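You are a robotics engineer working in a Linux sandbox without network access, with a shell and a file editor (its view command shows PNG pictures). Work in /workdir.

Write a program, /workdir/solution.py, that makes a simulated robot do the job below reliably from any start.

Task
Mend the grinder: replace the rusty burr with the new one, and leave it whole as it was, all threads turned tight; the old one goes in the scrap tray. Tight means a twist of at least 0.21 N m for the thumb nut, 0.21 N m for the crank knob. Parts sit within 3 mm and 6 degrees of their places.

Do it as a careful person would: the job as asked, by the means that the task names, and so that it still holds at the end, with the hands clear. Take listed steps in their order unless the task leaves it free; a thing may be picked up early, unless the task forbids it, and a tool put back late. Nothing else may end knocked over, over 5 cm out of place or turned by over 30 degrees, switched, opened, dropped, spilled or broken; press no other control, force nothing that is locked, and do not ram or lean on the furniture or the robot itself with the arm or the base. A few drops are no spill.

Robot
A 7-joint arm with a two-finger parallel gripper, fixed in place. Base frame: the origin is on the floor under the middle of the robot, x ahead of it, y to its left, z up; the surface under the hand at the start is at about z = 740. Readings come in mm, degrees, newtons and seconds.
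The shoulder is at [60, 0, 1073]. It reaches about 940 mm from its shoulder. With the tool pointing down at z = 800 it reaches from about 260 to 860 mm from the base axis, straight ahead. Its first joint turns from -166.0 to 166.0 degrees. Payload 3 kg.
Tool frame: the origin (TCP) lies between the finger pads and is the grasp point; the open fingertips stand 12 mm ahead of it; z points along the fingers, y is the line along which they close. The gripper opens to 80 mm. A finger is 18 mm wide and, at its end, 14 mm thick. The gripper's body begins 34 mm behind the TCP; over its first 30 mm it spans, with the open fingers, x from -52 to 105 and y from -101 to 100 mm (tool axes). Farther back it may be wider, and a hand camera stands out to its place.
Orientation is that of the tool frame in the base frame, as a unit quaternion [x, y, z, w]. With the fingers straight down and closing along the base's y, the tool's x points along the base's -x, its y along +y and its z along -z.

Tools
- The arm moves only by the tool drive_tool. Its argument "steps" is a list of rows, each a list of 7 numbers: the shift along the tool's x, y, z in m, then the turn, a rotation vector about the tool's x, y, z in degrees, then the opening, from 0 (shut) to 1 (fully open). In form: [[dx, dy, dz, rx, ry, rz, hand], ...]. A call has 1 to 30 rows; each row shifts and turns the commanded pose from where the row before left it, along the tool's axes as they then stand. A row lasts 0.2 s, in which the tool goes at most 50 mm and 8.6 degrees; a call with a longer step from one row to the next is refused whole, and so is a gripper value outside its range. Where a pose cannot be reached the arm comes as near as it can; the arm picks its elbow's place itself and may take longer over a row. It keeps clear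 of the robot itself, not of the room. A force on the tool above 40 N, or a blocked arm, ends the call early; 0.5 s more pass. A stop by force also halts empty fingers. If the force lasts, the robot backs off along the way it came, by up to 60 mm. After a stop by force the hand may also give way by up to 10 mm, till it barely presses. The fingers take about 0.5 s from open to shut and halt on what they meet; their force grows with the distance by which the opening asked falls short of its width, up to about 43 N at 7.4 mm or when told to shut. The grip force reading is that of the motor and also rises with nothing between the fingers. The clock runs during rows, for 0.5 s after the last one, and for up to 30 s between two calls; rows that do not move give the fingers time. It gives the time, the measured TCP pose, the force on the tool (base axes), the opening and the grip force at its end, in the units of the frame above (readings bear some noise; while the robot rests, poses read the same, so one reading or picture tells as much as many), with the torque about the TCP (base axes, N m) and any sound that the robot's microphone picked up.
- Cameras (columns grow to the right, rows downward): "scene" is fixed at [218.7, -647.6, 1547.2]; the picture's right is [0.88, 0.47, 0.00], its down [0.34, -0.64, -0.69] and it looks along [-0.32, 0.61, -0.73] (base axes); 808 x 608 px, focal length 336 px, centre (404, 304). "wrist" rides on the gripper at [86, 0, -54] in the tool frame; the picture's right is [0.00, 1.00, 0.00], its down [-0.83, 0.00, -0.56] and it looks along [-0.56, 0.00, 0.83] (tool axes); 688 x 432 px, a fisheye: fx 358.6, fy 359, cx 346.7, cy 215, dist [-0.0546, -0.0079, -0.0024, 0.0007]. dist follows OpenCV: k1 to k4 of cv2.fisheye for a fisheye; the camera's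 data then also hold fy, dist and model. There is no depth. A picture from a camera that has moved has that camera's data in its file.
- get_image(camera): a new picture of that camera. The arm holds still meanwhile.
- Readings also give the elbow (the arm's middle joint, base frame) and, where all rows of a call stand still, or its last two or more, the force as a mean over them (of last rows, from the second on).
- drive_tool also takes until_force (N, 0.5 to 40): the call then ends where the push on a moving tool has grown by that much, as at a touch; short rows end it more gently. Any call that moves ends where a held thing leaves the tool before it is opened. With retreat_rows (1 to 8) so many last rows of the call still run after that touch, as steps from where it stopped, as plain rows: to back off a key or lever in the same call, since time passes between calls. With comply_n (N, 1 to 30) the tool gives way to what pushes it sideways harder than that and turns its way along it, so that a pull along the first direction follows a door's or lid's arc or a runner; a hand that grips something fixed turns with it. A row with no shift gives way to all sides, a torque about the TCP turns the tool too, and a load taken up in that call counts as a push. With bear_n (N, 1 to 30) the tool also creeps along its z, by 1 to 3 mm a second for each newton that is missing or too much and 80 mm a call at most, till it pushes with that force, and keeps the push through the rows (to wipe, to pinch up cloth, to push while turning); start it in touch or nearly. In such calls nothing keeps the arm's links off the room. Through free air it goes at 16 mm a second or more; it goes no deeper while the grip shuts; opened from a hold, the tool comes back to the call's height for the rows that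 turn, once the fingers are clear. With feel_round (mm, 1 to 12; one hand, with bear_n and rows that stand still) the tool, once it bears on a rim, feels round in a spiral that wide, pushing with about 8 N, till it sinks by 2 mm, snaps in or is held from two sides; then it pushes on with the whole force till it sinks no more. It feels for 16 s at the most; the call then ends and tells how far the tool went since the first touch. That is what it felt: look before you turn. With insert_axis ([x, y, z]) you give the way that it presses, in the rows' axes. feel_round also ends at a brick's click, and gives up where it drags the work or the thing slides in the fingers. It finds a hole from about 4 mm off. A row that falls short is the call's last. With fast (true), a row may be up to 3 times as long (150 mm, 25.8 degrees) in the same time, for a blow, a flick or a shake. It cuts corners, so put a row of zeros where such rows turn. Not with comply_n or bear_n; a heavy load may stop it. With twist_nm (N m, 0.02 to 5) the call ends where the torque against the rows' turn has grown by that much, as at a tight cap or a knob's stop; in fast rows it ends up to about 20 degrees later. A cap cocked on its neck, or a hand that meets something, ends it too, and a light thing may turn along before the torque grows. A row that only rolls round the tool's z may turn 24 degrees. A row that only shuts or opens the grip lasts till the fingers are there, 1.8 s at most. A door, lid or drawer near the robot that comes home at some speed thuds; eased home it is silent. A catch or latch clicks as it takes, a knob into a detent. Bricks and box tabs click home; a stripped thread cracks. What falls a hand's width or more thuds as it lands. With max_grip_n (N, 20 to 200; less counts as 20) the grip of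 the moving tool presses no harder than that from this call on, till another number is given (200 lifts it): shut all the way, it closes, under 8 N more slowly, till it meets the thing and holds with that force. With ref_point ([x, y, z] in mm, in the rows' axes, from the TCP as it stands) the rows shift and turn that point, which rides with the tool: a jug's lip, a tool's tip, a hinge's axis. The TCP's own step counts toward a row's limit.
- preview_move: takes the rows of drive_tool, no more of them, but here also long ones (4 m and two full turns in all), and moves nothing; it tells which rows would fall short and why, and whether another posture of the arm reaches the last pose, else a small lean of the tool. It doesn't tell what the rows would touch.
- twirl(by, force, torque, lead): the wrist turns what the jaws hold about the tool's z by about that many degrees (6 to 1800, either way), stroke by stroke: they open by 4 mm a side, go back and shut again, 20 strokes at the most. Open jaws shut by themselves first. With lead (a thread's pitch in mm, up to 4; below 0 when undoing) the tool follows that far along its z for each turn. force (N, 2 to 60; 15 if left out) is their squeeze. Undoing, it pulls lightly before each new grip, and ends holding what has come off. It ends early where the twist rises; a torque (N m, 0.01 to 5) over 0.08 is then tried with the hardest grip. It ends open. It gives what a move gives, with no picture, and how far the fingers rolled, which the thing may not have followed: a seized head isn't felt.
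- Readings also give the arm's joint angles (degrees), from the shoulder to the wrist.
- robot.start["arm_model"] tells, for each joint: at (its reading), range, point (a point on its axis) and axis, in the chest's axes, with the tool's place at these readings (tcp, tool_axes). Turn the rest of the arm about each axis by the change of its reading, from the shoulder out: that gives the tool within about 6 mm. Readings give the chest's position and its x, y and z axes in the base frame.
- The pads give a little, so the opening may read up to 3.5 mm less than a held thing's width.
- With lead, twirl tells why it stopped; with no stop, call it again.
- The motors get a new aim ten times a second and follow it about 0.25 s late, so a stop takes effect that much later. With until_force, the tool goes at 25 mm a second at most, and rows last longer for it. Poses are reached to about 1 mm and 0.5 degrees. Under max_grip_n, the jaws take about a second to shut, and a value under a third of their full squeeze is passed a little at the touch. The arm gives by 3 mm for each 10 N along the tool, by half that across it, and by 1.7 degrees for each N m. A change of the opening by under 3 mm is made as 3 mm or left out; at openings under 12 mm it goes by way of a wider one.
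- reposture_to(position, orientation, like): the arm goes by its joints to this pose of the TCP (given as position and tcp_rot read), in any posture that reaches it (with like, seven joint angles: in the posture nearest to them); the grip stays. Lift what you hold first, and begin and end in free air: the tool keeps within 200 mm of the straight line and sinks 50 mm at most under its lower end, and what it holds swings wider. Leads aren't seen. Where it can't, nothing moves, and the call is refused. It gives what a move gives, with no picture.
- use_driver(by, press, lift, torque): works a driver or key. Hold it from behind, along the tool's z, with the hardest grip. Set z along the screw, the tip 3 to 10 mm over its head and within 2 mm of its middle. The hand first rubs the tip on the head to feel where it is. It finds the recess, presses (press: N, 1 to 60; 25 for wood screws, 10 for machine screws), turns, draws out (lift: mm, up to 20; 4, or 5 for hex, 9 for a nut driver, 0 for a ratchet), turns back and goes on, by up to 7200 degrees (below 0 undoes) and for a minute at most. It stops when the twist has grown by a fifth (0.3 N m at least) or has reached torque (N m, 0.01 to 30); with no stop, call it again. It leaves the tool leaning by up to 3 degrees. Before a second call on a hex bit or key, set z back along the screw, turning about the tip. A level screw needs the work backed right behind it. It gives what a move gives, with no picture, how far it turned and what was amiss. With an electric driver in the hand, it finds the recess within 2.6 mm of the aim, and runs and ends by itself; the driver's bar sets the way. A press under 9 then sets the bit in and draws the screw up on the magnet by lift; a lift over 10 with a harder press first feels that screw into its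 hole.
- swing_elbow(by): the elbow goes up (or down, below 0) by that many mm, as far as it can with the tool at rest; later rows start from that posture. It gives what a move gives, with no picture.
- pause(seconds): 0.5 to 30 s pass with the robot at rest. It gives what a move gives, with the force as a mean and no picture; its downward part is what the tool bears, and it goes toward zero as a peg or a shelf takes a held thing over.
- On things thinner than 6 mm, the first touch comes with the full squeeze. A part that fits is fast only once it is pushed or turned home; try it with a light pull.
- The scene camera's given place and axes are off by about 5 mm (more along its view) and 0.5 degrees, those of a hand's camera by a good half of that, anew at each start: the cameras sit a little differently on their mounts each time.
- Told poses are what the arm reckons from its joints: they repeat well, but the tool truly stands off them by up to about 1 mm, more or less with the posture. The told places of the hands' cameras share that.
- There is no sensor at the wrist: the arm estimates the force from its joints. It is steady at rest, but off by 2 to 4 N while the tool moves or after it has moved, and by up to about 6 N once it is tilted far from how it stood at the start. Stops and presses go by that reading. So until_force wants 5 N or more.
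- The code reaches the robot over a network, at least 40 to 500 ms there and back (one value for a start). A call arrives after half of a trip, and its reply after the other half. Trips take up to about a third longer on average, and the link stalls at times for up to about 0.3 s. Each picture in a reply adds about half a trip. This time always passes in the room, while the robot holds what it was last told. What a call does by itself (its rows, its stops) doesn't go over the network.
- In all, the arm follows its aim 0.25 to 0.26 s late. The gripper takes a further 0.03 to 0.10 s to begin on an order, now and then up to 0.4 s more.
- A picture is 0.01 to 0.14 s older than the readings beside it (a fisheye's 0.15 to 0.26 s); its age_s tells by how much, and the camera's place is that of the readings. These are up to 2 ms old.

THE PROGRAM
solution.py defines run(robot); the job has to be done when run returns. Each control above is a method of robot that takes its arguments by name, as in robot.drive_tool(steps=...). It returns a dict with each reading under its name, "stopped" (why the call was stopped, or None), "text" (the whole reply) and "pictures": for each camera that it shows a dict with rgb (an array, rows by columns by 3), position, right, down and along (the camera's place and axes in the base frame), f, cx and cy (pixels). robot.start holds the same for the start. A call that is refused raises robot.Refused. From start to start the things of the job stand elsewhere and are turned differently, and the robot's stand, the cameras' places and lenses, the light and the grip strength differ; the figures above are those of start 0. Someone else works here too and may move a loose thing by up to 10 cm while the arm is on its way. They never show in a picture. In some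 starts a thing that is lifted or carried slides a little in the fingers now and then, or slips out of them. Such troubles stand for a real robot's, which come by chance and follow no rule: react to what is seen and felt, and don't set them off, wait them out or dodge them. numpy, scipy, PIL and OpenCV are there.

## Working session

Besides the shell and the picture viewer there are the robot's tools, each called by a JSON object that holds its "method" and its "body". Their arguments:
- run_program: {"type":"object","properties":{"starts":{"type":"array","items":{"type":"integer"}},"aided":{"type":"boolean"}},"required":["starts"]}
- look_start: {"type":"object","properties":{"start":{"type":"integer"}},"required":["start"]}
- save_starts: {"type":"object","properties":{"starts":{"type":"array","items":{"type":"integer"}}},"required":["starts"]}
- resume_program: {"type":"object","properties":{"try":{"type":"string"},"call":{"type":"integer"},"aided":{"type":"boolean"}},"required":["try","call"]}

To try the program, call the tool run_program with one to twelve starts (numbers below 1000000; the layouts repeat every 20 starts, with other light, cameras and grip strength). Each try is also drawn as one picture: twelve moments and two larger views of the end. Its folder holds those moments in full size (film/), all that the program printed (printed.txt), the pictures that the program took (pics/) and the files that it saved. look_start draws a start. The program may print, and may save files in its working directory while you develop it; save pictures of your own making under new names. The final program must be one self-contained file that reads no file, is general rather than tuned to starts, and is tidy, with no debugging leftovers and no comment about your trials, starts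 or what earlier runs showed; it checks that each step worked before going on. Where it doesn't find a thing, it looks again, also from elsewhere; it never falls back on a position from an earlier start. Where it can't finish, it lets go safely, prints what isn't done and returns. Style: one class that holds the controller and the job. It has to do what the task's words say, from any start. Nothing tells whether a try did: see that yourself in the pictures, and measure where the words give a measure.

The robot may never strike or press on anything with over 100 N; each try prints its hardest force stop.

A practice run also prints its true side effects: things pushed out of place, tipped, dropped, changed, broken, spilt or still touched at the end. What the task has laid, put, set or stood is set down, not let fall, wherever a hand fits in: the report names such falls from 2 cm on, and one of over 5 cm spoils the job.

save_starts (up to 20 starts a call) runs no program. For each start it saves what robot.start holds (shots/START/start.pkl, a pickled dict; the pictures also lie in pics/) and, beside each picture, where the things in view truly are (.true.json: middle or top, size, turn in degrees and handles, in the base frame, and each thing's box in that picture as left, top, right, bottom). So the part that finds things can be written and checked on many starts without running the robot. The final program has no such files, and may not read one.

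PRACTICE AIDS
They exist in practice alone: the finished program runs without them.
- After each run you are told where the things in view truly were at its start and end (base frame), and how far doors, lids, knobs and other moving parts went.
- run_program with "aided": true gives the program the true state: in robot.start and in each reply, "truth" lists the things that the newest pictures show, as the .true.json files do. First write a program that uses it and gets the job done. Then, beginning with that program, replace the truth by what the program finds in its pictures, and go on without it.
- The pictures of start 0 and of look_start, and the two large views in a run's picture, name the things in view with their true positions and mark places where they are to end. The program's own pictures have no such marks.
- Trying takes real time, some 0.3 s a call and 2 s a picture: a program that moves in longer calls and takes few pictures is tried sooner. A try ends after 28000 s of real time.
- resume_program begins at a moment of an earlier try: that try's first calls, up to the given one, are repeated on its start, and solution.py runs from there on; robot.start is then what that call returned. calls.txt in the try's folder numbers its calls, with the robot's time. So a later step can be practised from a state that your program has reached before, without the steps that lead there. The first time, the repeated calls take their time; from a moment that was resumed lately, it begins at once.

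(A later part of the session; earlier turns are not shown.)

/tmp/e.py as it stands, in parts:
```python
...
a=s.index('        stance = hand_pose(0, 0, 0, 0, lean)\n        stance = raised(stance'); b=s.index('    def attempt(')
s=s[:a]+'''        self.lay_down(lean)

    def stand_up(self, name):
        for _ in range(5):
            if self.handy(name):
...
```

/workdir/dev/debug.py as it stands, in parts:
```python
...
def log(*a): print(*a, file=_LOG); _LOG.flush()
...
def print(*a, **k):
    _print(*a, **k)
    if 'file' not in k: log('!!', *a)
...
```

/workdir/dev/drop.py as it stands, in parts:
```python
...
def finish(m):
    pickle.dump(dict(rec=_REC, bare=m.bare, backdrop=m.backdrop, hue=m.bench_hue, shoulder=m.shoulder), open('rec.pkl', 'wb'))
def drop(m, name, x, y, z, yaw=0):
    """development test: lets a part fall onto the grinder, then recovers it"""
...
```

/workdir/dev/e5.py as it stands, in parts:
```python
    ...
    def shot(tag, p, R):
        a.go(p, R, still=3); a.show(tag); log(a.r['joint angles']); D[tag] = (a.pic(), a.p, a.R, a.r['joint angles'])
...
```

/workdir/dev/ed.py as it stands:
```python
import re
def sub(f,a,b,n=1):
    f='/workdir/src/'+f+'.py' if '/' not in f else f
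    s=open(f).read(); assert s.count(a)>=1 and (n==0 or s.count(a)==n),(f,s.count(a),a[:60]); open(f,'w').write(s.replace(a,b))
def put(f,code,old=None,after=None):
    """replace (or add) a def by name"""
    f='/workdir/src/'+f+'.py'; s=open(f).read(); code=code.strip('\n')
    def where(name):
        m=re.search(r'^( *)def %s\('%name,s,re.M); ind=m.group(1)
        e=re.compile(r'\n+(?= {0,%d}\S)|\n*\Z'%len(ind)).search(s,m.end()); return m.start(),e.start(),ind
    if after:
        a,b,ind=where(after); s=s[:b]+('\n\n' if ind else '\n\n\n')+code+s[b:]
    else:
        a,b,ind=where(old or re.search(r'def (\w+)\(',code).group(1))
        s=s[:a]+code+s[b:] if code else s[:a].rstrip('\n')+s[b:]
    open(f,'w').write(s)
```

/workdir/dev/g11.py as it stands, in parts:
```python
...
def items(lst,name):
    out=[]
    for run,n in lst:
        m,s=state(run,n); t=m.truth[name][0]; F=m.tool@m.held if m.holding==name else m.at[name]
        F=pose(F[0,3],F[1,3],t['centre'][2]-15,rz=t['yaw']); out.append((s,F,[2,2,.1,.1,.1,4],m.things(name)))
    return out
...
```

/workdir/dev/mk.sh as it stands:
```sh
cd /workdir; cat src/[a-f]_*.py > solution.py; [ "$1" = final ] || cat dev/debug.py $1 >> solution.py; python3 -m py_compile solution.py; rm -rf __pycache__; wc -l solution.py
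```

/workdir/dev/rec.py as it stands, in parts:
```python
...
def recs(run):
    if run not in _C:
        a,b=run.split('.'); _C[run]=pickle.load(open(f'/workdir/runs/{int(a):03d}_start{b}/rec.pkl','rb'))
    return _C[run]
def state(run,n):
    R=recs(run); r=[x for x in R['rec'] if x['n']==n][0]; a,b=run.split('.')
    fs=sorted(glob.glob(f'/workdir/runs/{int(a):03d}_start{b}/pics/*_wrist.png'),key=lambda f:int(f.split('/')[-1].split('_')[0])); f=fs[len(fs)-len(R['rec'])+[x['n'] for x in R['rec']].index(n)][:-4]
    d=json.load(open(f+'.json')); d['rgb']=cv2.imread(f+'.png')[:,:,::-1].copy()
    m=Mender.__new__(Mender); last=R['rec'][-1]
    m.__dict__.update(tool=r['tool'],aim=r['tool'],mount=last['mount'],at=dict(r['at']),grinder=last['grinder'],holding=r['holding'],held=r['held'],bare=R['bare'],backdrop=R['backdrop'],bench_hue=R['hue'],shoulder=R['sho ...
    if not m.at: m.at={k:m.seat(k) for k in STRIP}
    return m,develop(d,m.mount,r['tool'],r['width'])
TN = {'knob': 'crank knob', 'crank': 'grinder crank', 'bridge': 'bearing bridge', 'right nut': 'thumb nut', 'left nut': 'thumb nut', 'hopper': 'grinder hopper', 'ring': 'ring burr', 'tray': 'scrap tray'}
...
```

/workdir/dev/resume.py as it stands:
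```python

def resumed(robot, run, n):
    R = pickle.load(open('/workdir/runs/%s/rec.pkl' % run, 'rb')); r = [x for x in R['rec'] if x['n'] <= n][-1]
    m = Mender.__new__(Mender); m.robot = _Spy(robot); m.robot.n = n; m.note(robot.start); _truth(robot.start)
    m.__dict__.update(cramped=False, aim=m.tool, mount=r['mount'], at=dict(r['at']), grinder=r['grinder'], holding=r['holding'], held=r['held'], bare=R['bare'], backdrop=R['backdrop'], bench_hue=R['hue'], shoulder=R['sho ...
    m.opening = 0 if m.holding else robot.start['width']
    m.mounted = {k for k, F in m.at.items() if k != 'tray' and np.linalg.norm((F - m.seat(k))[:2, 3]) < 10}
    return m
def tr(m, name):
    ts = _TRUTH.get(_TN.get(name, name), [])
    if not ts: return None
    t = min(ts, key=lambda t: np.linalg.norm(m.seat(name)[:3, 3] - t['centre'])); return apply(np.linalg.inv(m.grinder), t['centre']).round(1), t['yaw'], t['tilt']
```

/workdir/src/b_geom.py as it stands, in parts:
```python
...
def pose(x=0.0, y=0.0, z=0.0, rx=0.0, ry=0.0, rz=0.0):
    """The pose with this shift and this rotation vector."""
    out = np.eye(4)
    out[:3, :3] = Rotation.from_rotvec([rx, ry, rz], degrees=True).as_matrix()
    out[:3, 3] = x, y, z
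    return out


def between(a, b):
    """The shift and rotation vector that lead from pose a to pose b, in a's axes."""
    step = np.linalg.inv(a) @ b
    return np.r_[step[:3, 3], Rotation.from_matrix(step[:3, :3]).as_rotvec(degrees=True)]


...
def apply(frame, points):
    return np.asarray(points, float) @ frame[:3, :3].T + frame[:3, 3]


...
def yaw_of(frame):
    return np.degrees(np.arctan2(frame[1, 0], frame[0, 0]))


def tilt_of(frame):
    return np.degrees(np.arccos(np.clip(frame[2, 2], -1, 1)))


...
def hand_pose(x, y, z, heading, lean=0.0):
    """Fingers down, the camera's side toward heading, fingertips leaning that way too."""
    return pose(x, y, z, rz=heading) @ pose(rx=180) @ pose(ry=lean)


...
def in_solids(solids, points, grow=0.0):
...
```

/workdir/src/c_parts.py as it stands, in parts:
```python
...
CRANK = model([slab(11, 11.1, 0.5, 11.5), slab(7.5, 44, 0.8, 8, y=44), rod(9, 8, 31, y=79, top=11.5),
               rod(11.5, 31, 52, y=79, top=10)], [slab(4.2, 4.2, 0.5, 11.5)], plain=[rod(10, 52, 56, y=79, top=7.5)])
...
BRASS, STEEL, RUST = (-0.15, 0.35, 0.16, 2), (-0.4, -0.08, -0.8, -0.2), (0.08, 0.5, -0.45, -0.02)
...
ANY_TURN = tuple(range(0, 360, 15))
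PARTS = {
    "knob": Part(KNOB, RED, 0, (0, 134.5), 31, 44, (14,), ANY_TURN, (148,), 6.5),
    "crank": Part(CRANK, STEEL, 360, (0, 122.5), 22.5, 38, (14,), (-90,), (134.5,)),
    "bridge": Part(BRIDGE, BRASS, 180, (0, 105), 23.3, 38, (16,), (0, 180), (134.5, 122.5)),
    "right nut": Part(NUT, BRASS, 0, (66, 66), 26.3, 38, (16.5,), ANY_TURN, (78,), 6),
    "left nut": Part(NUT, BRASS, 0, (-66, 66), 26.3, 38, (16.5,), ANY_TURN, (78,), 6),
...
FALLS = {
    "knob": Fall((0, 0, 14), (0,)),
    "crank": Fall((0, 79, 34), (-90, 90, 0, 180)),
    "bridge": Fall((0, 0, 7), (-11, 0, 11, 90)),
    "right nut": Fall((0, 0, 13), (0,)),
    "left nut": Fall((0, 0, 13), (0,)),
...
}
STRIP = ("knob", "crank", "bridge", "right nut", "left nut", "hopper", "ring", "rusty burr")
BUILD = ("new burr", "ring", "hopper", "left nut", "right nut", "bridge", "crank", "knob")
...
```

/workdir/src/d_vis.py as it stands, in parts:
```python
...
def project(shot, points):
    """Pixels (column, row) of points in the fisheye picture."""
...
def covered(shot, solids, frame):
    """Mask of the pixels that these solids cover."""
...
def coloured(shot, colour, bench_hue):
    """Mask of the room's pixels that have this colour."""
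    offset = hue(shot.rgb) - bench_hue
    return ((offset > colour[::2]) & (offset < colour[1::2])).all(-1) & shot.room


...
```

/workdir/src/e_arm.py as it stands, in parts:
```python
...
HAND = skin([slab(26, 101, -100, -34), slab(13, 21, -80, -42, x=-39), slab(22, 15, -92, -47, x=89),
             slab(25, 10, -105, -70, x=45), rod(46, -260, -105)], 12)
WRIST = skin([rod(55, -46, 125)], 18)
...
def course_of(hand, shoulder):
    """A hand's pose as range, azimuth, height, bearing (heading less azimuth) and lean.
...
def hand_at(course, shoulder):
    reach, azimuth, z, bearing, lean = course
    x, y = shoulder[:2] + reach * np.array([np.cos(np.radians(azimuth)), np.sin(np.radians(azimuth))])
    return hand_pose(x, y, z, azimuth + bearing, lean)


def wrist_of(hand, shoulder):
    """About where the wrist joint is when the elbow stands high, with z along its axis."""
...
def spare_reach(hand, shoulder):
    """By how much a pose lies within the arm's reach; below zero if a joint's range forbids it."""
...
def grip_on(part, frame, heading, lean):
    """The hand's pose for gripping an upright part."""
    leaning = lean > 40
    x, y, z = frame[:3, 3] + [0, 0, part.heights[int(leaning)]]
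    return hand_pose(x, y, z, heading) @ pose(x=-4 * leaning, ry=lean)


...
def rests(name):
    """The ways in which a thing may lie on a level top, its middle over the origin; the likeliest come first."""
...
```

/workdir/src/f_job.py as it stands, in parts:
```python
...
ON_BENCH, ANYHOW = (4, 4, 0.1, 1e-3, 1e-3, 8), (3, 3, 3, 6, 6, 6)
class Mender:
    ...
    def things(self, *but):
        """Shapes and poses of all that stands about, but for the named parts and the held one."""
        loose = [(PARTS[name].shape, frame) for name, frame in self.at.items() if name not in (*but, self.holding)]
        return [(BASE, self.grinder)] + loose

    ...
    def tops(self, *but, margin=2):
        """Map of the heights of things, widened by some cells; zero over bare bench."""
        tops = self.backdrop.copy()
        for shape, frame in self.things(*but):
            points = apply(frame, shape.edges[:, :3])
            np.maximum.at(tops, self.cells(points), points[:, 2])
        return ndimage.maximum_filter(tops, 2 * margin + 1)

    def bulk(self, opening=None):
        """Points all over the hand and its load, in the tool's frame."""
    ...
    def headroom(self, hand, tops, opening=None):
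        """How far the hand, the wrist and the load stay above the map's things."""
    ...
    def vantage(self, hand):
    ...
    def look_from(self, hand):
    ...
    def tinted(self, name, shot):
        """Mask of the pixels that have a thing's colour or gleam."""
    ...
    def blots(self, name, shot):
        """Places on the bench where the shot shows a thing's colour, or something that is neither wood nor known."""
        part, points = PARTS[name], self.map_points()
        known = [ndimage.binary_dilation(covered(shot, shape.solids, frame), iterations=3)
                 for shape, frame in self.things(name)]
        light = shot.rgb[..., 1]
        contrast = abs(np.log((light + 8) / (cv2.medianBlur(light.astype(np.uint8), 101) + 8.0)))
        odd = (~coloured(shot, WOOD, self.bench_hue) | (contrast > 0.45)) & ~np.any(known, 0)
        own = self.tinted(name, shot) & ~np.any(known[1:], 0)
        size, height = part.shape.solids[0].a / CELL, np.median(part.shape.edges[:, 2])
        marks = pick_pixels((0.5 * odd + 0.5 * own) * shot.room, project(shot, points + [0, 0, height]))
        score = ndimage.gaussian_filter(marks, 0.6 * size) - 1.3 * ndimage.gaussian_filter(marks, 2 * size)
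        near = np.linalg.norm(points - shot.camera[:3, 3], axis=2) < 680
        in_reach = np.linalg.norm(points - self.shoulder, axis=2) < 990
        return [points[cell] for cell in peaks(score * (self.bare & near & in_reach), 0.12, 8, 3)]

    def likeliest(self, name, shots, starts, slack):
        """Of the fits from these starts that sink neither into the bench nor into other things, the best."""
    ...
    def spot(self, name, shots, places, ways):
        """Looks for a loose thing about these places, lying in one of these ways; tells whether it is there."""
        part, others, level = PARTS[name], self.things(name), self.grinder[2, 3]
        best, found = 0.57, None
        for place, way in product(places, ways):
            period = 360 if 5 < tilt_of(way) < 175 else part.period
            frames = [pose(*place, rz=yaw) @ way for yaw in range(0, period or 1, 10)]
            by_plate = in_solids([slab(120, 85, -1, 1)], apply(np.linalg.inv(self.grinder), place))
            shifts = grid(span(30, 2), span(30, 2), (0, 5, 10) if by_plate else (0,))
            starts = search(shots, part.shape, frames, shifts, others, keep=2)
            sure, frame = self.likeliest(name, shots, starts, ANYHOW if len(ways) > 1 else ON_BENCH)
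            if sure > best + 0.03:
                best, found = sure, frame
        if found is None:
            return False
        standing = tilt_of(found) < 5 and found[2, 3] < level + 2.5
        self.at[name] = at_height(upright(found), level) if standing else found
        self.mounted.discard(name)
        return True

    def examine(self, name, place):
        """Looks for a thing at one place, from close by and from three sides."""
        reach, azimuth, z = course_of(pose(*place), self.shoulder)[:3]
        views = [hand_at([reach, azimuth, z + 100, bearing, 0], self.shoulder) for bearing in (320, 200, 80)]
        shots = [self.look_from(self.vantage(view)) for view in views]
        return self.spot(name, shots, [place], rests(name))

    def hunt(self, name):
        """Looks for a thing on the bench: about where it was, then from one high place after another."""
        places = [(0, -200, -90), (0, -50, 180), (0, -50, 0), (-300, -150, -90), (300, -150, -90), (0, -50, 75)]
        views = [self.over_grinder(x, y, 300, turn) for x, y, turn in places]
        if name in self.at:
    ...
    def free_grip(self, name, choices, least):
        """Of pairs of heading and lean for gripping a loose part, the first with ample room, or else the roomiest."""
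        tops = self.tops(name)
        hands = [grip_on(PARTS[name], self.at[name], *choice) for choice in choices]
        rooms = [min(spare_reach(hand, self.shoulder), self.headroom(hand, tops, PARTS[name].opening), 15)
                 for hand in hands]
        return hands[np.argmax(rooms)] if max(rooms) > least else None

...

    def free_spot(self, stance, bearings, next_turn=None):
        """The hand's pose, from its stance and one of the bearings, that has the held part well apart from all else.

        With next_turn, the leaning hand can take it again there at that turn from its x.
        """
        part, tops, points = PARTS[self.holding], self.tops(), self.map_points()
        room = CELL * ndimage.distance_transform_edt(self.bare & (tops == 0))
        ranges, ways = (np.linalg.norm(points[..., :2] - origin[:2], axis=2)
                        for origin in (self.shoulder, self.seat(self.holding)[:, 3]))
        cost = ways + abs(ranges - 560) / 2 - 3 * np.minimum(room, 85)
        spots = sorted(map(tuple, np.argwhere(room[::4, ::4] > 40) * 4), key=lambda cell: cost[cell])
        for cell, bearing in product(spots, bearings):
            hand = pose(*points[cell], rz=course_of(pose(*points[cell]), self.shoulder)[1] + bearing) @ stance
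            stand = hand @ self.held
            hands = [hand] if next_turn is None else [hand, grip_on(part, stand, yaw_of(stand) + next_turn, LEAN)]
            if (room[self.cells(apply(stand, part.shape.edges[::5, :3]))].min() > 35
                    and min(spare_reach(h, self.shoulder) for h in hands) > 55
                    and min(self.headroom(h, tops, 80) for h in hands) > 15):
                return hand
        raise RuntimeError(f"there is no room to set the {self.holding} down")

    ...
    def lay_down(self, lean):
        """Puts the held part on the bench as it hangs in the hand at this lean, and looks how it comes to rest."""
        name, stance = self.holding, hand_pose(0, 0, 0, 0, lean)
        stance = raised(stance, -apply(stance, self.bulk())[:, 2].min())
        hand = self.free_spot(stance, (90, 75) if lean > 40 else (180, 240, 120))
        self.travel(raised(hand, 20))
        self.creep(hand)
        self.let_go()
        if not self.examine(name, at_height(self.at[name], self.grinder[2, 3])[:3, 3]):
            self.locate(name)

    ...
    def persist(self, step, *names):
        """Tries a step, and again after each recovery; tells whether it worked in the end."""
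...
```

```bash
cd /workdir && awk '$1>=664 && $1<=675' runs/040_start40/joints.txt; cat > /tmp/p.py <<'E'
exec(open('dev/ed.py').read())
F='f_job'
sub(F,'''        best, found = 0.57, None
        for place, way in product(places, ways):''','''        best, slack = (0.6, ANYHOW) if len(ways) > 1 else (0.53, ON_BENCH)
        found = None
        for place, way in product(places, ways):''')
sub(F,'''self.likeliest(name, shots, starts, ANYHOW if len(ways) > 1 else ON_BENCH)''','''self.likeliest(name, shots, starts, slack)''')
sub(F,'''        tops = self.tops(name)
        hands = [grip_on(PARTS[name], self.at[name], *choice) for choice in choices]
        rooms = [min(spare_reach(hand, self.shoulder), self.headroom(hand, tops, PARTS[name].opening), 15)
                 for hand in hands]
''','''        part, tops, into = PARTS[name], self.tops(name), np.linalg.inv(self.at[name])
        hands = [grip_on(part, self.at[name], *choice) for choice in choices]
        hands = [hand for hand in hands if not in_solids(part.shape.solids, apply(into @ hand, HAND), 8).any()]
        rooms = [min(spare_reach(hand, self.shoulder), self.headroom(hand, tops, part.opening), 15) for hand in hands]
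''')
sub(F,'''    def free_spot(self, stance, bearings, next_turn=None):''','''    def free_spot(self, stance, bearings, next_turn=None, ample=85):''')
sub(F,'''3 * np.minimum(room, 85)''','''3 * np.minimum(room, ample)''')
sub(F,'''(90, 75) if lean > 40 else (180, 240, 120))''','''(90, 75) if lean > 40 else (180, 240, 120), ample=120)''')
E
python3 /tmp/p.py; cat > /tmp/q.py <<'E'
exec(open('dev/rec.py').read())
for n in FALLS:
    p=PARTS[n]; turns=p.turns if len(p.heights)==1 else ANY_TURN
    print(n,{l:sum(in_solids(p.shape.solids,apply(grip_on(p,pose(),t,l),HAND),8).any() for t in turns).item() for l in (0,10,15,20,-15,-20,27,-27,35)+((55,) if len(p.heights)>1 else ())})
p=PARTS['hopper']
for g in (0,2,4,6,8): print(g,[in_solids(PARTS[n].shape.solids,apply(grip_on(PARTS[n],pose(),t,55),HAND),g).any().item() for n in('hopper','ring') for t in (68,90,112)],[in_solids(CRANK.solids,apply(grip_on(PARTS['crank'],pose(),-90,l),HAND),g).any().item() for l in (0,10,15,20,27,35)])
E
python3 /tmp/q.py
```

```text
665 drive_tool [ 70.  44. -50. 110.  46.  48.  71.] [ 207.  222. 1262.] [623. 242. 841.] [-0.8, 0.4, 0.4] 37.8
667 drive_tool [  36.   31.  -13.  113.   11.   37. -122.] [ 257.  121. 1304.] [623. 242. 841.] [-1.3, -0.5, 0.4] 37.8
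668 drive_tool [  24.   36.   -1.  131.   -1.  -21. -179.] [ 290.  100. 1282.] [624. 242. 809.] [-0.4, 1.0, -1.1] 37.8
670 drive_tool [  22.   40.    2.  129.    2.  -23. -183.] [ 305.  102. 1262.] [623. 242. 782.] [-0.2, 2.3, -0.3] 37.8
671 drive_tool [  22.   44.    1.  127.    1.  -25. -182.] [ 316.  107. 1245.] [624. 242. 760.] [-0.8, 0.1, -1.2] 37.8
672 drive_tool [  22.   44.    1.  127.    2.  -26. -182.] [ 318.  108. 1242.] [624. 242. 758.] [-0.6, 0.5, -1.2] 37.8
673 drive_tool [  23.   45.    1.  126.    2.  -26. -182.] [ 318.  111. 1240.] [624. 242. 756.] [-0.1, 1.4, 0.3] 37.6
674 drive_tool [  23.   45.    1.  126.    2.  -26. -182.] [ 318.  111. 1240.] [624. 242. 756.] [0.2, 1.5, 0.4] 37.8
knob {0: 0, 10: 0, 15: 0, 20: 0, -15: 0, -20: 0, 27: 0, -27: 0, 35: 0}
crank {0: 0, 10: 1, 15: 1, 20: 1, -15: 0, -20: 0, 27: 1, -27: 0, 35: 1}
bridge {0: 0, 10: 0, 15: 0, 20: 0, -15: 0, -20: 0, 27: 0, -27: 0, 35: 0}
right nut {0: 0, 10: 0, 15: 0, 20: 0, -15: 0, -20: 0, 27: 0, -27: 0, 35: 0}
left nut {0: 0, 10: 0, 15: 0, 20: 0, -15: 0, -20: 0, 27: 0, -27: 0, 35: 0}
hopper {0: 0, 10: 0, 15: 0, 20: 0, -15: 0, -20: 0, 27: 0, -27: 0, 35: 0, 55: 0}
ring {0: 0, 10: 0, 15: 0, 20: 0, -15: 0, -20: 0, 27: 0, -27: 0, 35: 0, 55: 0}
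rusty burr {0: 0, 10: 0, 15: 0, 20: 0, -15: 0, -20: 0, 27: 0, -27: 0, 35: 0, 55: 0}
new burr {0: 0, 10: 0, 15: 0, 20: 0, -15: 0, -20: 0, 27: 0, -27: 0, 35: 0, 55: 0}
0 [False, False, False, False, False, False] [False, False, False, False, True, True]
2 [False, False, False, False, False, False] [False, False, False, True, True, True]
4 [False, False, False, False, False, False] [False, False, False, True, True, True]
6 [False, False, False, False, False, False] [False, False, True, True, True, True]
8 [False, False, False, False, False, False] [False, True, True, True, True, True]
```

```bash
cd /workdir && cat > /tmp/x.py <<'E'
def run(robot):
    m=resumed(robot,'031_start40',511)
    try:
        for name,cases in (('crank',[]),('bridge',[]),('right nut',[(-18,0,120),(-15,-30,110),(4,22,100),(-20,30,115)]),('left nut',[]),('hopper',[]),('ring',[]),('new burr',[(3,2,160),(14,-10,165),(45,-30,165),(-30,30,165)])):
            if not m.persist(m.take_off,name): break
            for c in cases:
                if not drop(m,name,*c): break
    except Exception: log(traceback.format_exc())
    finish(m)
E
sh dev/mk.sh "dev/resume.py dev/drop.py /tmp/x.py"
```

```text
1616 solution.py
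```

{"method": "resume_program", "body": {"try": "031_start40", "call": 511, "aided": true}}

```text
start 40: the program ran to its end; ended at 4551 s after 765 calls; force stops 0; side effects: none; picture: runs/041_start40/film.png
truly, at the start (base frame, mm): new burr middle [660.0, 313.0, 755.0], turned -158.0 degrees; ring burr middle [550.0, 409.0, 787.0], turned -45.0 degrees; grinder hopper middle [550.0, 409.0, 822.0], turned -45.0 degrees; bearing bridge middle [550.0, 409.0, 854.0], turned -45.0 degrees; grinder crank middle [578.0, 437.0, 890.0], turned -45.0 degrees; thumb nut middle [503.0, 455.0, 814.0], turned -45.0 degrees; thumb nut middle [597.0, 362.0, 814.0], turned -45.0 degrees; crank knob middle [550.0, 409.0, 884.0], turned -45.0 degrees; scrap tray top [425.0, 678.0, 744.0], turned -153.0 degrees
truly, at the end (base frame, mm): new burr middle [614.0, 232.0, 757.0], turned 95.0 degrees; ring burr middle [650.0, 137.0, 753.0], turned -55.0 degrees; grinder hopper middle [353.0, 352.0, 762.0], turned 1.0 degrees; bearing bridge middle [352.0, 465.0, 749.0], turned -28.0 degrees; grinder crank middle [639.0, 182.0, 768.0], turned -102.0 degrees; thumb nut middle [424.0, 508.0, 747.0], turned -14.0 degrees; thumb nut middle [604.0, 398.0, 757.0], turned -45.0 degrees; crank knob middle [452.0, 282.0, 750.0], turned -46.0 degrees; rusty burr middle [734.0, 225.0, 755.0], turned -51.0 degrees; scrap tray top [425.0, 678.0, 744.0], turned -153.0 degrees; leaflet middle [829.0, 509.0, 873.0], turned -51.0 degrees; scrap tray middle [425.0, 678.0, 752.0], turned -63.0 degrees
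Trouble: the right nut slipped out of the fingers.
Trouble: the hand has no room to take the right nut up.
Trouble: the hand has no room to take the right nut up.
Trouble: the new burr is not to be seen.
Trouble: the new burr is not to be seen.
```

```bash
cd /workdir; grep -v " press \| hold \| closed \| swing \|confirm.*True\|spot.*False" runs/041_start40/log.txt | cut -c1-170
```

```text
== persist take_off crank #511 t=0 cpu=0
== persist take_off bridge #527 t=1352 cpu=2
== persist take_off right nut #543 t=1386 cpu=4
#### drop right nut -18 0 120 0 cpu 5
== recover right nut #601 t=1556 cpu=5
  on_grinder right nut True [0.38 0.38 0.38 0.78 0.78 0.78 0.79 0.78] [48.  0. 66.] ERR [ 0.9 -0.2 -0.3] yaw -45.0/-157.0 tilt 2.5/1
== rescue right nut #611 t=1588 cpu=9
  #619 STOPPED stopped in row 10: the held thing left the tool; the commanded pose is now the measured one [-0.5, 0.2, -0.5] 0.0 [625.7, 187.7, 877.2]
!! Trouble: the right nut slipped out of the fingers.
== recover right nut #619 t=1614 cpu=9
== hunt right nut #620 t=1615 cpu=9
  spot right nut True [0.85 0.85 0.84 0.56 0.56 0.52] ERR [0.9 0.4 0.8] yaw -0.8/110.0 tilt 0.0/0
== rescue right nut #628 t=1639 cpu=17
  spot right nut True [0.84 0.84 0.84 0.54 0.54 0.53] ERR [0.5 0.7 0.8] yaw 0.5/180.0 tilt 0.0/0
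#### result right nut True ERR [0.5 0.7 0.8] yaw 0.5/180.0 tilt 0.0/0 (array([-66.5,  -1.5,  73.7]), -158.0, 0)
#### drop right nut -15 -30 110 0 cpu 26
== recover right nut #659 t=1732 cpu=26
== hunt right nut #660 t=1733 cpu=26
  spot right nut True [0.85 0.84 0.84 0.53 0.52 0.45] ERR [0.7 0.5 0.8] yaw -0.6/131.0 tilt 0.0/0
#### result right nut True ERR [0.7 0.5 0.8] yaw -0.6/131.0 tilt 0.0/0 (array([-66.5,  -1.5,  73.7]), -158.0, 0)
#### drop right nut 4 22 100 0 cpu 35
  #674 confirm right nut False [0.66 0.66 0.  ] [215. -62.  -0.] ERR [0.3 0.3 0.8] yaw -0.6/131.0 tilt 0.0/0
~~~~~~~^^^^^^^^^^^^^^^^^^^^^^^^^^^^^^^^^^^^^^^^^^^^^
  File "solution.py", line 1085, in pick
    raise RuntimeError(f"the {name} is not where it was")
RuntimeError: the right nut is not where it was

== recover right nut #674 t=1776 cpu=35
== hunt right nut #675 t=1778 cpu=35
  spot right nut True [0.85 0.84 0.84 0.54 0.52 0.45] ERR [0.6 0.6 0.8] yaw -3.7/131.0 tilt 0.0/0
#### result right nut True ERR [0.6 0.6 0.8] yaw -3.7/131.0 tilt 0.0/0 (array([-66.5,  -1.5,  73.7]), -158.0, 0)
#### drop right nut -20 30 115 0 cpu 43
  #696 SOUND ['heard: thud']
== recover right nut #698 t=1844 cpu=44
== hunt right nut #699 t=1845 cpu=44
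  spot right nut True [0.77 0.76 0.76 0.6  0.55 0.55] ERR [ 0.9 -0.4  1.1] yaw 0.2/-45.0 tilt 3.2/0
== rescue right nut #736 t=1981 cpu=79
!! Trouble: the hand has no room to take the right nut up.
== recover right nut #736 t=1981 cpu=79
== hunt right nut #737 t=1995 cpu=79
  spot right nut True [0.8  0.8  0.8  0.55 0.53 0.52] ERR [ 0.8 -0.4  0.7] yaw -1.8/-45.0 tilt 2.5/0
== rescue right nut #776 t=2137 cpu=114
!! Trouble: the hand has no room to take the right nut up.
#### result right nut False ERR [ 0.8 -0.4  0.7] yaw -1.8/-45.0 tilt 2.5/0 (array([45.2, 29.6, 16.7]), -45.0, 0)
== persist take_off left nut #776 t=2137 cpu=114
== persist take_off hopper #829 t=2307 cpu=115
== persist take_off ring #846 t=2346 cpu=118
== persist take_off new burr #862 t=2380 cpu=119
#### drop new burr 3 2 160 0 cpu 121
== recover new burr #892 t=2440 cpu=122
  on_grinder new burr True [0.77 0.77 0.78 0.77 0.77 0.77] [ 0.  0. 37.] ERR [ 1.2  0.2 -0.6] yaw -39.8/-136.0 tilt 1.0/0
#### result new burr True ERR [0.7 0.1 0.4] yaw -41.3/-134.0 tilt 0.0/0 (array([179.6,  79.1,  14.7]), -134.0, 0)
#### drop new burr 14 -10 165 0 cpu 125
  #936 SOUND ['heard: thud']
== recover new burr #938 t=2558 cpu=126
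  on_grinder new burr False [0.34 0.25 0.25 0.25 0.25 0.25 0.34 0.55 0.36 0.35 0.48 0.37] [ 14.  -9. 165.] ERR [ 25.2 208.6 163.5] yaw -45.3/-63.0 tilt 0.1/112
== hunt new burr #950 t=2600 cpu=139
  spot new burr True [0.77 0.76 0.76 0.75 0.74 0.73] ERR [ 0.3  0.4 -0.6] yaw 16.8/-63.0 tilt 112.1/112
== rescue new burr #993 t=2855 cpu=274
  #1003 STOPPED stopped in row 6: the force on the tool changed by as much as was asked; the commanded pose now lies on the row's line, as far along as the tool got [-1.8
  #1004 let_go 23.1 [573.  74. 781.  90.  52.] tilt 46
  spot new burr True [0.7  0.7  0.63 0.38 0.37 0.34] ERR [0.9 0.1 0.3] yaw 60.7/-26.0 tilt 0.0/0
#### result new burr True ERR [0.9 0.1 0.3] yaw 60.7/-26.0 tilt 0.0/0 (array([-335.2, -134.5,   14.7]), -26.0, 0)
#### drop new burr 45 -30 165 0 cpu 304
  #1026 SOUND ['heard: thud']
== recover new burr #1028 t=3011 cpu=305
== hunt new burr #1029 t=3012 cpu=305
  on_grinder new burr False [0.43 0.26 0.25 0.26 0.25 0.26 0.43 0.38 0.45 0.33 0.4  0.4  0.43 0.38 0.37 0.24 0.37 0.37 0.43 0.4  0.37 0.39 0.38 0.38 0.43 0.38 0.48 0.4  0
!! Trouble: the new burr is not to be seen.
== recover new burr #1153 t=3752 cpu=724
== hunt new burr #1154 t=3784 cpu=724
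  on_grinder new burr False [0.52 0.26 0.25 0.26 0.26 0.27 0.52 0.41 0.45 0.38 0.42 0.34 0.52 0.37 0.39 0.38 0.38 0.39 0.52 0.39 0.39 0.39 0.39 0.39 0.52 0.38 0.39 0.4  0
!! Trouble: the new burr is not to be seen.
#### result new burr False ERR [-52.4 124.  163.3] yaw -44.9/95.0 tilt 0.1/112 (array([169.7, -80.7,  16.7]), 95.0, 112)
```

```bash
cd /workdir && sed -n '/drop new burr 45/,/Trouble/p' runs/041_start40/log.txt | grep "spot\|==" | cut -c1-70; cat > dev/g31.py <<'E'
exec(open('dev/rec.py').read())
np.set_printoptions(precision=2,suppress=True,linewidth=200)
run,name=sys.argv[1:3]; R=recs(run)['rec']; ims=[]
for r in R:
    if int(sys.argv[3])<=r['n']<=int(sys.argv[4]) and r['tool'][2,3]>940 and (len(ims)==0 or r['tool'][2,3]>1030):
        m,s=state(run,r['n']); B=m.blots(name,s); G=np.linalg.inv(m.grinder)
        print(r['n'],apply(G,r['tool'][:3,3]).round(),[apply(G,b)[:2].round().tolist() for b in B])
        im=s.rgb.clip(0,255).astype(np.uint8).copy()
        for b in B: cv2.circle(im,tuple(project(s,b+[0,0,12]).astype(int).tolist()),18,(0,255,255),1)
        ims.append(im)
ims=(ims+[0*ims[0]]*6)[:6]
cv2.imwrite('dev/a.png',np.vstack([np.hstack(ims[:3]),np.hstack(ims[3:])])[:,:,::-1])
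E
python3 dev/g31.py 41.40 "new burr" 1029 1140
```

```text
== recover new burr #1028 t=3011 cpu=305
== hunt new burr #1029 t=3012 cpu=305
  spot new burr False [0.34 0.34 0.32 0.31 0.31 0.31] ERR [-52.4 124. 
  spot new burr False [0.38 0.36 0.35 0.33 0.33 0.33] ERR [-52.4 124. 
  spot new burr False [0.44 0.44 0.43 0.43 0.42 0.42] ERR [-52.4 124. 
  spot new burr False [0.18 0.18 0.18 0.17 0.17 0.16] 
  spot new burr False [0.29 0.29 0.29 0.29 0.28 0.28] ERR [-52.4 124. 
  spot new burr False [0.42 0.4  0.4  0.39 0.38 0.38] ERR [-52.4 124. 
  spot new burr False [0.47 0.47 0.44 0.43 0.43 0.42] ERR [-52.4 124. 
  spot new burr False [0.3  0.25 0.25 0.24 0.24 0.24] ERR [-52.4 124. 
  spot new burr False [0.18 0.17 0.17 0.17 0.16 0.16] ERR [-52.4 124. 
  spot new burr False [0.46 0.45 0.44 0.44 0.43 0.43] ERR [-52.4 124. 
  spot new burr False [0.39 0.39 0.38 0.37 0.36 0.33] ERR [-52.4 124. 
  spot new burr False [0.18 0.18 0.17 0.17 0.17 0.17] 
  spot new burr False [0.17 0.17 0.16 0.16 0.16 0.16] 
1032 [ 45. -80. 210.] [[300.0, 155.0], [195.0, -115.0], [175.0, 170.0]]
1055 [  -1. -199.  300.] [[305.0, -335.0], [190.0, -120.0], [320.0, 155.0]]
1072 [  0. -49. 301.] [[190.0, -110.0], [280.0, 165.0], [60.0, -35.0]]
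1089 [  0. -51. 300.] [[105.0, 180.0], [105.0, -330.0], [60.0, -25.0]]
1108 [-301. -150.  301.] [[20.0, 185.0], [185.0, -115.0], [230.0, -85.0]]
1125 [ 300. -150.  300.] [[205.0, -115.0], [5.0, 185.0], [630.0, -280.0]]
1136 [  1. -49. 301.] [[190.0, -110.0], [-425.0, -320.0], [60.0, -30.0]]
```

View /workdir/dev/a.png

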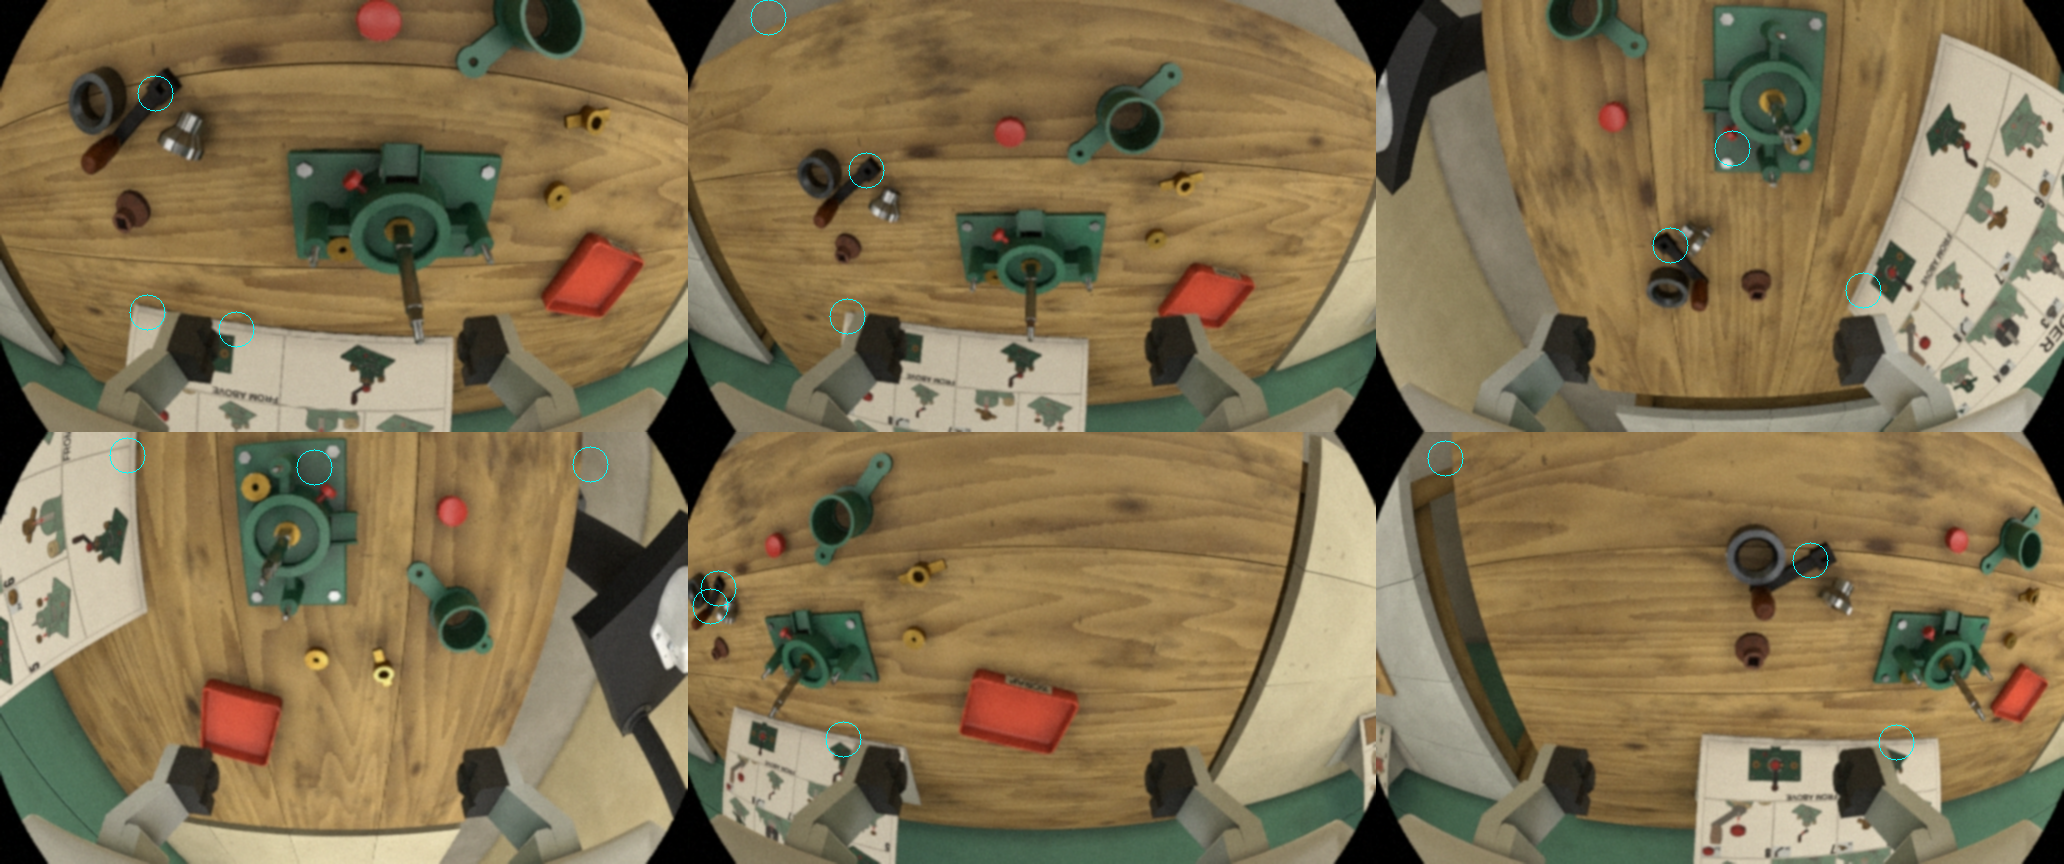

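```bash
cd /workdir && cat > /tmp/p.py <<'E'
exec(open('dev/ed.py').read())
put('d_vis','''
def peaks(score, least, apart, count, allowed=True):
    """Indices of the highest few local maxima of a map."""
    score, found = score * (score == ndimage.maximum_filter(score, 3)) * allowed, []
    while len(found) < count and score.max() > least:
        found.append(np.unravel_index(score.argmax(), score.shape))
        score[tuple(slice(max(i - apart, 0), i + apart + 1) for i in found[-1])] = 0
    return found
''')
sub('f_job','peaks(score * (self.bare & near & in_reach), 0.12, 8, 3)','peaks(score, 0.1, 4, 4, bench & near & in_reach)')
sub('f_job','''        near = np.linalg.norm(points - shot.camera[:3, 3], axis=2) < 680
''','''        bench = ndimage.binary_dilation(self.bare, iterations=2)
        near = np.linalg.norm(points - shot.camera[:3, 3], axis=2) < 680
''')
E
python3 /tmp/p.py; python3 dev/g31.py 41.40 "new burr" 1029 1140; echo; python3 dev/g31.py 41.40 "new burr" 950 993; echo;  python3 dev/g31.py 41.40 "right nut" 699 736; echo; python3 dev/g31.py 38.40 "knob" 607 700; echo; for n in 537 590 599 625 676 918; do python3 dev/g31.py 40.40 crank $n $((n+6)); done
cat > /tmp/q.py <<'E'
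exec(open('dev/rec.py').read())
R=recs('41.40')['rec']; n=[r['n'] for r in R if r['n']>737][0]
m,s=state('41.40',n); name='right nut'; F=m.at[name]; print(between(m.grinder,F).round())
tops=np.maximum(m.tops(name,margin=0),m.grinder[2,3])
for lean in (0,12,25,38,52,65,-12,-25,-38,-52):
  for h in range(0,360,15):
    for z in (13,17,20):
      hand=hand_pose(*F[:3,3]+[0,0,z],yaw_of(m.grinder)+h,lean)
      P=np.vstack([apply(hand,m.bulk(36)),apply(wrist_of(hand,m.shoulder),WRIST)])
      hit=sum(in_solids(sh.solids,apply(np.linalg.inv(fr),P),1).sum() for sh,fr in m.things(name))+(P[:,2]<741).sum()
      if hit==0: print(lean,h,z,'room %.0f reach %.0f'%(m.headroom(hand,tops,36),spare_reach(hand,m.shoulder)))
E
python3 /tmp/q.py
```

```text
1032 [ 45. -80. 210.] [[305.0, 160.0], [195.0, -115.0], [175.0, 170.0], [-75.0, 200.0]]
1055 [  -1. -199.  300.] [[305.0, -335.0], [190.0, -120.0], [320.0, 160.0], [185.0, 170.0]]
1072 [  0. -49. 301.] [[190.0, -110.0], [290.0, 165.0], [-70.0, 205.0], [60.0, -35.0]]
1089 [  0. -51. 300.] [[105.0, 185.0], [-75.0, 205.0], [60.0, -25.0], [-70.0, 40.0]]
1108 [-301. -150.  301.] [[20.0, 185.0], [185.0, -115.0], [220.0, -85.0], [-625.0, -285.0]]
1125 [ 300. -150.  300.] [[-0.0, 190.0], [205.0, -115.0], [630.0, -280.0], [135.0, 180.0]]
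1136 [  1. -49. 301.] [[190.0, -110.0], [-265.0, -330.0], [60.0, -30.0], [-70.0, 30.0]]

950 [ -0.   0. 225.] [[145.0, -175.0], [-185.0, -335.0], [260.0, 165.0], [65.0, -30.0]]
977 [  -0. -200.  300.] [[310.0, -335.0], [145.0, -175.0], [185.0, 170.0], [-75.0, 200.0]]

701 [ 46. -21. 210.] [[-80.0, 205.0], [240.0, 170.0], [315.0, 160.0]]
703 [  -0. -200.  300.] [[320.0, -335.0], [115.0, -135.0], [325.0, 160.0], [200.0, 170.0]]
727 [ -0. -51. 300.] [[115.0, -130.0], [305.0, 165.0], [-80.0, 205.0], [-130.0, -330.0]]
730 [ -0. -51. 300.] [[40.0, 35.0], [-250.0, 170.0], [-395.0, 155.0], [125.0, -325.0]]

609 [ 50. -90. 210.] [[295.0, 150.0], [-80.0, 145.0], [-80.0, 210.0], [35.0, -25.0]]
639 [  -0. -200.  300.] [[290.0, 145.0], [315.0, -335.0], [120.0, -140.0], [40.0, -25.0]]
659 [  1. -49. 300.] [[295.0, 145.0], [115.0, -135.0], [-130.0, -335.0], [-75.0, 205.0]]
662 [  1. -49. 301.] [[-250.0, 170.0], [110.0, 185.0], [125.0, -330.0], [30.0, -35.0]]
679 [-300. -150.  299.] [[110.0, -135.0], [-635.0, -280.0], [-70.0, 205.0], [50.0, -30.0]]
695 [ 300. -149.  299.] [[290.0, 145.0], [125.0, -135.0], [635.0, -280.0], [25.0, -25.0]]
697 [  1. -50. 300.] [[120.0, -130.0], [-305.0, -325.0], [-195.0, -325.0], [40.0, -40.0]]

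539 [ 37. -80. 210.] [[180.0, -115.0], [195.0, 150.0], [150.0, -55.0], [165.0, -90.0]]
590 [ -0.   0. 225.] [[20.0, 100.0], [255.0, 160.0], [-70.0, 35.0], [115.0, -125.0]]
601 [211.  31. 210.] [[30.0, 95.0], [-215.0, 150.0], [310.0, 150.0], [75.0, -40.0]]
627 [ 151. -127.  210.] [[40.0, -90.0], [110.0, -105.0], [265.0, 140.0], [45.0, 165.0]]
679 [ 169. -118.  210.] [[10.0, 175.0], [160.0, -100.0], [145.0, -140.0], [230.0, 145.0]]
920 [ 176. -188.  211.] [[185.0, -95.0], [-85.0, 205.0], [250.0, 140.0], [-95.0, 230.0]]
[46. 30. 10. -3.  1. 45.]
```

```bash
cd /workdir && cp dev/bak/src_032/d_vis.py src/d_vis.py && cat > /tmp/p.py <<'E'
exec(open('dev/ed.py').read())
F='f_job'
sub(F,'peaks(score, 0.1, 4, 4, bench & near & in_reach)','peaks(score * (self.bare & near & in_reach), 0.12, 8, 3)')
sub(F,'''        bench = ndimage.binary_dilation(self.bare, iterations=2)
''','')
put(F,'''
    def examine(self, name, place):
        """Looks for a thing at one place, from close by and from three sides; first for parts it may have pushed."""
        reach, azimuth, z = course_of(pose(*place), self.shoulder)[:3]
        views = [hand_at([reach, azimuth, z + 100, bearing, 0], self.shoulder) for bearing in (320, 200, 80)]
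        shots = [self.look_from(self.vantage(view)) for view in views]
        for other in sorted(self.at.keys() - self.mounted - {name, "tray"}):
            if np.linalg.norm(self.at[other][:3, 3] - place) < 100:
                self.spot(other, shots, [self.at[other][:3, 3]], rests(other)[:1])
        return self.spot(name, shots, [place], rests(name))
''')
E
python3 /tmp/p.py; cat > /tmp/q.py <<'E'
exec(open('dev/rec.py').read())
import collections
np.set_printoptions(precision=2,suppress=True,linewidth=200)
D=collections.defaultdict(list)
for run in ('41.40','40.40','35.73','34.71','36.66','37.75','38.40'):
    R=recs(run)['rec']
    for i,r in enumerate(R[:-1]):
        if r['tool'][2,3]>900 or r['holding'] or (len(R)>100 and i%2): continue
        m,s=state(run,r['n']); at=R[min(i+3,len(R)-1)]['at']
        for name,F in at.items():
            ts=r['truth'].get(TN.get(name,name),[]); c=apply(F,PARTS[name].shape.edges[:,:3].mean(0))
            if not ts or min(np.linalg.norm(c-t['centre']) for t in ts)>(25 if name=='crank' else 9) or F[2,3]>775 or np.linalg.norm((c-r['tool'][:3,3])[:2])>110: continue
            mask=covered(s,PARTS[name].shape.solids,F)&s.room
            if mask.sum()<500: continue
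            D[name,run,tilt_of(F)>20].append([m.tinted(name,s)[mask].mean(),coloured(s,RUST,m.bench_hue)[mask].mean(),m.tinted('new burr',s)[mask].mean()])
for k in sorted(D): v=np.array(D[k]); print(k,len(v),'own',np.percentile(v[:,0],[0,50]),'rust',np.percentile(v[:,1],[50,100]),'steel',np.percentile(v[:,2],[50,100]))
E
python3 /tmp/q.py
```

```text
('bridge', '40.40', np.False_) 5 own [0.68 0.71] rust [0. 0.] steel [0. 0.]
('bridge', '41.40', np.False_) 1 own [0.89 0.89] rust [0.01 0.01] steel [0. 0.]
('hopper', '41.40', np.False_) 1 own [0.47 0.47] rust [0. 0.] steel [0.1 0.1]
('knob', '38.40', np.False_) 2 own [0.88 0.9 ] rust [0.12 0.19] steel [0. 0.]
('knob', '40.40', np.False_) 5 own [0.71 0.87] rust [0.22 0.32] steel [0. 0.]
('knob', '41.40', np.False_) 4 own [0.71 0.84] rust [0.24 0.34] steel [0. 0.]
('left nut', '41.40', np.False_) 2 own [0.96 0.96] rust [0.01 0.01] steel [0. 0.]
('new burr', '34.71', np.False_) 1 own [0.4 0.4] rust [0. 0.] steel [0.4 0.4]
('new burr', '35.73', np.False_) 2 own [0.35 0.39] rust [0. 0.] steel [0.39 0.42]
('new burr', '36.66', np.False_) 1 own [0.42 0.42] rust [0. 0.] steel [0.42 0.42]
('new burr', '37.75', np.False_) 1 own [0.42 0.42] rust [0. 0.] steel [0.42 0.42]
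('new burr', '41.40', np.False_) 1 own [0.23 0.23] rust [0. 0.] steel [0.23 0.23]
('right nut', '41.40', np.False_) 17 own [0.11 0.79] rust [0.   0.11] steel [0.   0.04]
('ring', '38.40', np.False_) 3 own [0.01 0.02] rust [0. 0.] steel [0.02 0.16]
('ring', '40.40', np.False_) 4 own [0.   0.03] rust [0. 0.] steel [0.03 0.16]
('ring', '41.40', np.False_) 9 own [0.01 0.39] rust [0.   0.01] steel [0.39 0.65]
('rusty burr', '38.40', np.False_) 11 own [0.78 0.89] rust [0.89 0.94] steel [0.   0.03]
('rusty burr', '40.40', np.False_) 9 own [0.89 0.91] rust [0.91 0.99] steel [0. 0.]
('rusty burr', '41.40', np.False_) 21 own [0.81 0.91] rust [0.91 0.93] steel [0. 0.]
('tray', '38.40', np.False_) 3 own [0.96 0.96] rust [0.03 0.34] steel [0. 0.]
```

```bash
cd /workdir && cat > /tmp/p.py <<'E'
exec(open('dev/ed.py').read())
F='f_job'
put(F,'''
    def is_twin(self, name, shots, frame):
        """Whether the colour at this pose is rather that of the other part with the same shape."""
        own, other = (sum(self.tinted(which, shot)[covered(shot, PARTS[name].shape.solids, frame)].sum()
                          for shot in shots) for which in (name, TWINS.get(name, name)))
        return other > own
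''',after='tinted')
sub(F,'if sure > best + 0.03:','if sure > best + 0.03 and not self.is_twin(name, shots, frame):')
sub('c_parts','STRIP = (','TWINS = {"rusty burr": "new burr", "new burr": "rusty burr"}\nSTRIP = (')
E
python3 /tmp/p.py; cat > /tmp/q.py <<'E'
exec(open('dev/rec.py').read())
np.set_printoptions(precision=1,suppress=True,linewidth=200)
run='41.40'; R=recs(run)['rec']; ns=[r['n'] for r in R if 1032<r['n']<1055]; print(ns)
S=[state(run,n) for n in ns[3:6]]; m=S[0][0]; m.mounted=set(); it=iter([s for _,s in S]); m.look_from=lambda v: next(it); m.vantage=lambda v:v
print(between(m.grinder,m.at['crank']))
print(m.examine('new burr',apply(m.grinder,[195,-115,0])),between(m.grinder,m.at['crank']),between(m.grinder,m.at['new burr']))
for n in (1032,1055,1072,1125):
    print([apply(np.linalg.inv(m.grinder),b)[:2].round().tolist() for b in m.blots('new burr',state(run,n)[1])])
it=iter([s for _,s in S]); print(m.examine('new burr',apply(m.grinder,[175,-85,0])),between(m.grinder,m.at['new burr']))
E
python3 /tmp/q.py
```

```text
[1034, 1036, 1038, 1041, 1043, 1045, 1048, 1051, 1053]
[ 140.8 -140.1    0.     0.     0.   -16.6]
False [ 140.8 -140.1    0.     0.     0.   -16.6] [ 45.  -30.1 164.9  -0.1   0.1   0.1]
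[[300.0, 155.0], [195.0, -115.0], [175.0, 170.0]]
[[305.0, -335.0], [190.0, -120.0], [320.0, 155.0]]
[[190.0, -110.0], [280.0, 165.0], [60.0, -35.0]]
[[5.0, 185.0], [205.0, -115.0], [630.0, -280.0]]
False [ 45.  -30.1 164.9  -0.1   0.1   0.1]
```

```bash
cd /workdir && cat > /tmp/p.py <<'E'
exec(open('dev/ed.py').read())
sub('f_job','[self.at[other][:3, 3]], rests','[self.at[other][:3, 3], place], rests')
E
python3 /tmp/p.py; cat >> /tmp/q.py <<'E'
for mm,s in S: print(between(m.grinder,mm.tool)[:3],[(apply(np.linalg.inv(m.grinder),t['centre']),t['tilt'],t['yaw']) for t in mm.truth.get('new burr',[])])
_a=agreement; AG=[]
def agreement(*a,**k):
    v=_a(*a,**k); AG.append((v,a[2])); return v
shots=[s for _,s in S]
m.spot('new burr',shots,[apply(m.grinder,[175,-85,0])],rests('new burr'))
AG.sort(key=lambda a:-a[0])
for v,F in AG[:5]: print(round(v,2),between(m.grinder,F),tilt_of(F),m.is_twin('new burr',shots,F))
E
python3 /tmp/q.py
```

```text
[1034, 1036, 1038, 1041, 1043, 1045, 1048, 1051, 1053]
[ 140.8 -140.1    0.     0.     0.   -16.6]
False [ 190.1 -119.5    0.     0.     0.   -56.8] [ 45.  -30.1 164.9  -0.1   0.1   0.1]
[[300.0, 155.0], [170.0, -80.0], [175.0, 170.0]]
[[305.0, -335.0], [175.0, -70.0], [320.0, 155.0]]
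[[170.0, -80.0], [280.0, 165.0], [60.0, -35.0]]
[[170.0, -80.0], [5.0, 185.0], [630.0, -280.0]]
True [177.1 -68.2  21.9 104.  -43.2 -10.8]
[ 195.  -115.3   99.7] [(array([169.7, -80.7,  16.7]), 112, 95.0)]
[ 195.3 -115.1  100.5] [(array([169.7, -80.7,  16.7]), 112, 95.0)]
[ 195.2 -115.   100.6] [(array([169.7, -80.7,  16.7]), 112, 95.0)]
0.73 [177.1 -68.2  21.8  98.6 -53.7  -2.9] 112.2865390271355 False
0.73 [177.1 -68.2  21.9 104.  -43.2 -10.8] 112.37846039930669 False
0.73 [177.1 -68.2  21.8  98.6 -53.8  -2.8] 112.28786132328119 False
0.73 [177.2 -68.2  21.8 107.  -36.4 -15.7] 112.38695219523794 False
0.72 [177.2 -68.3  21.8  81.6 -78.3  17.1] 112.36786793525887 False
```

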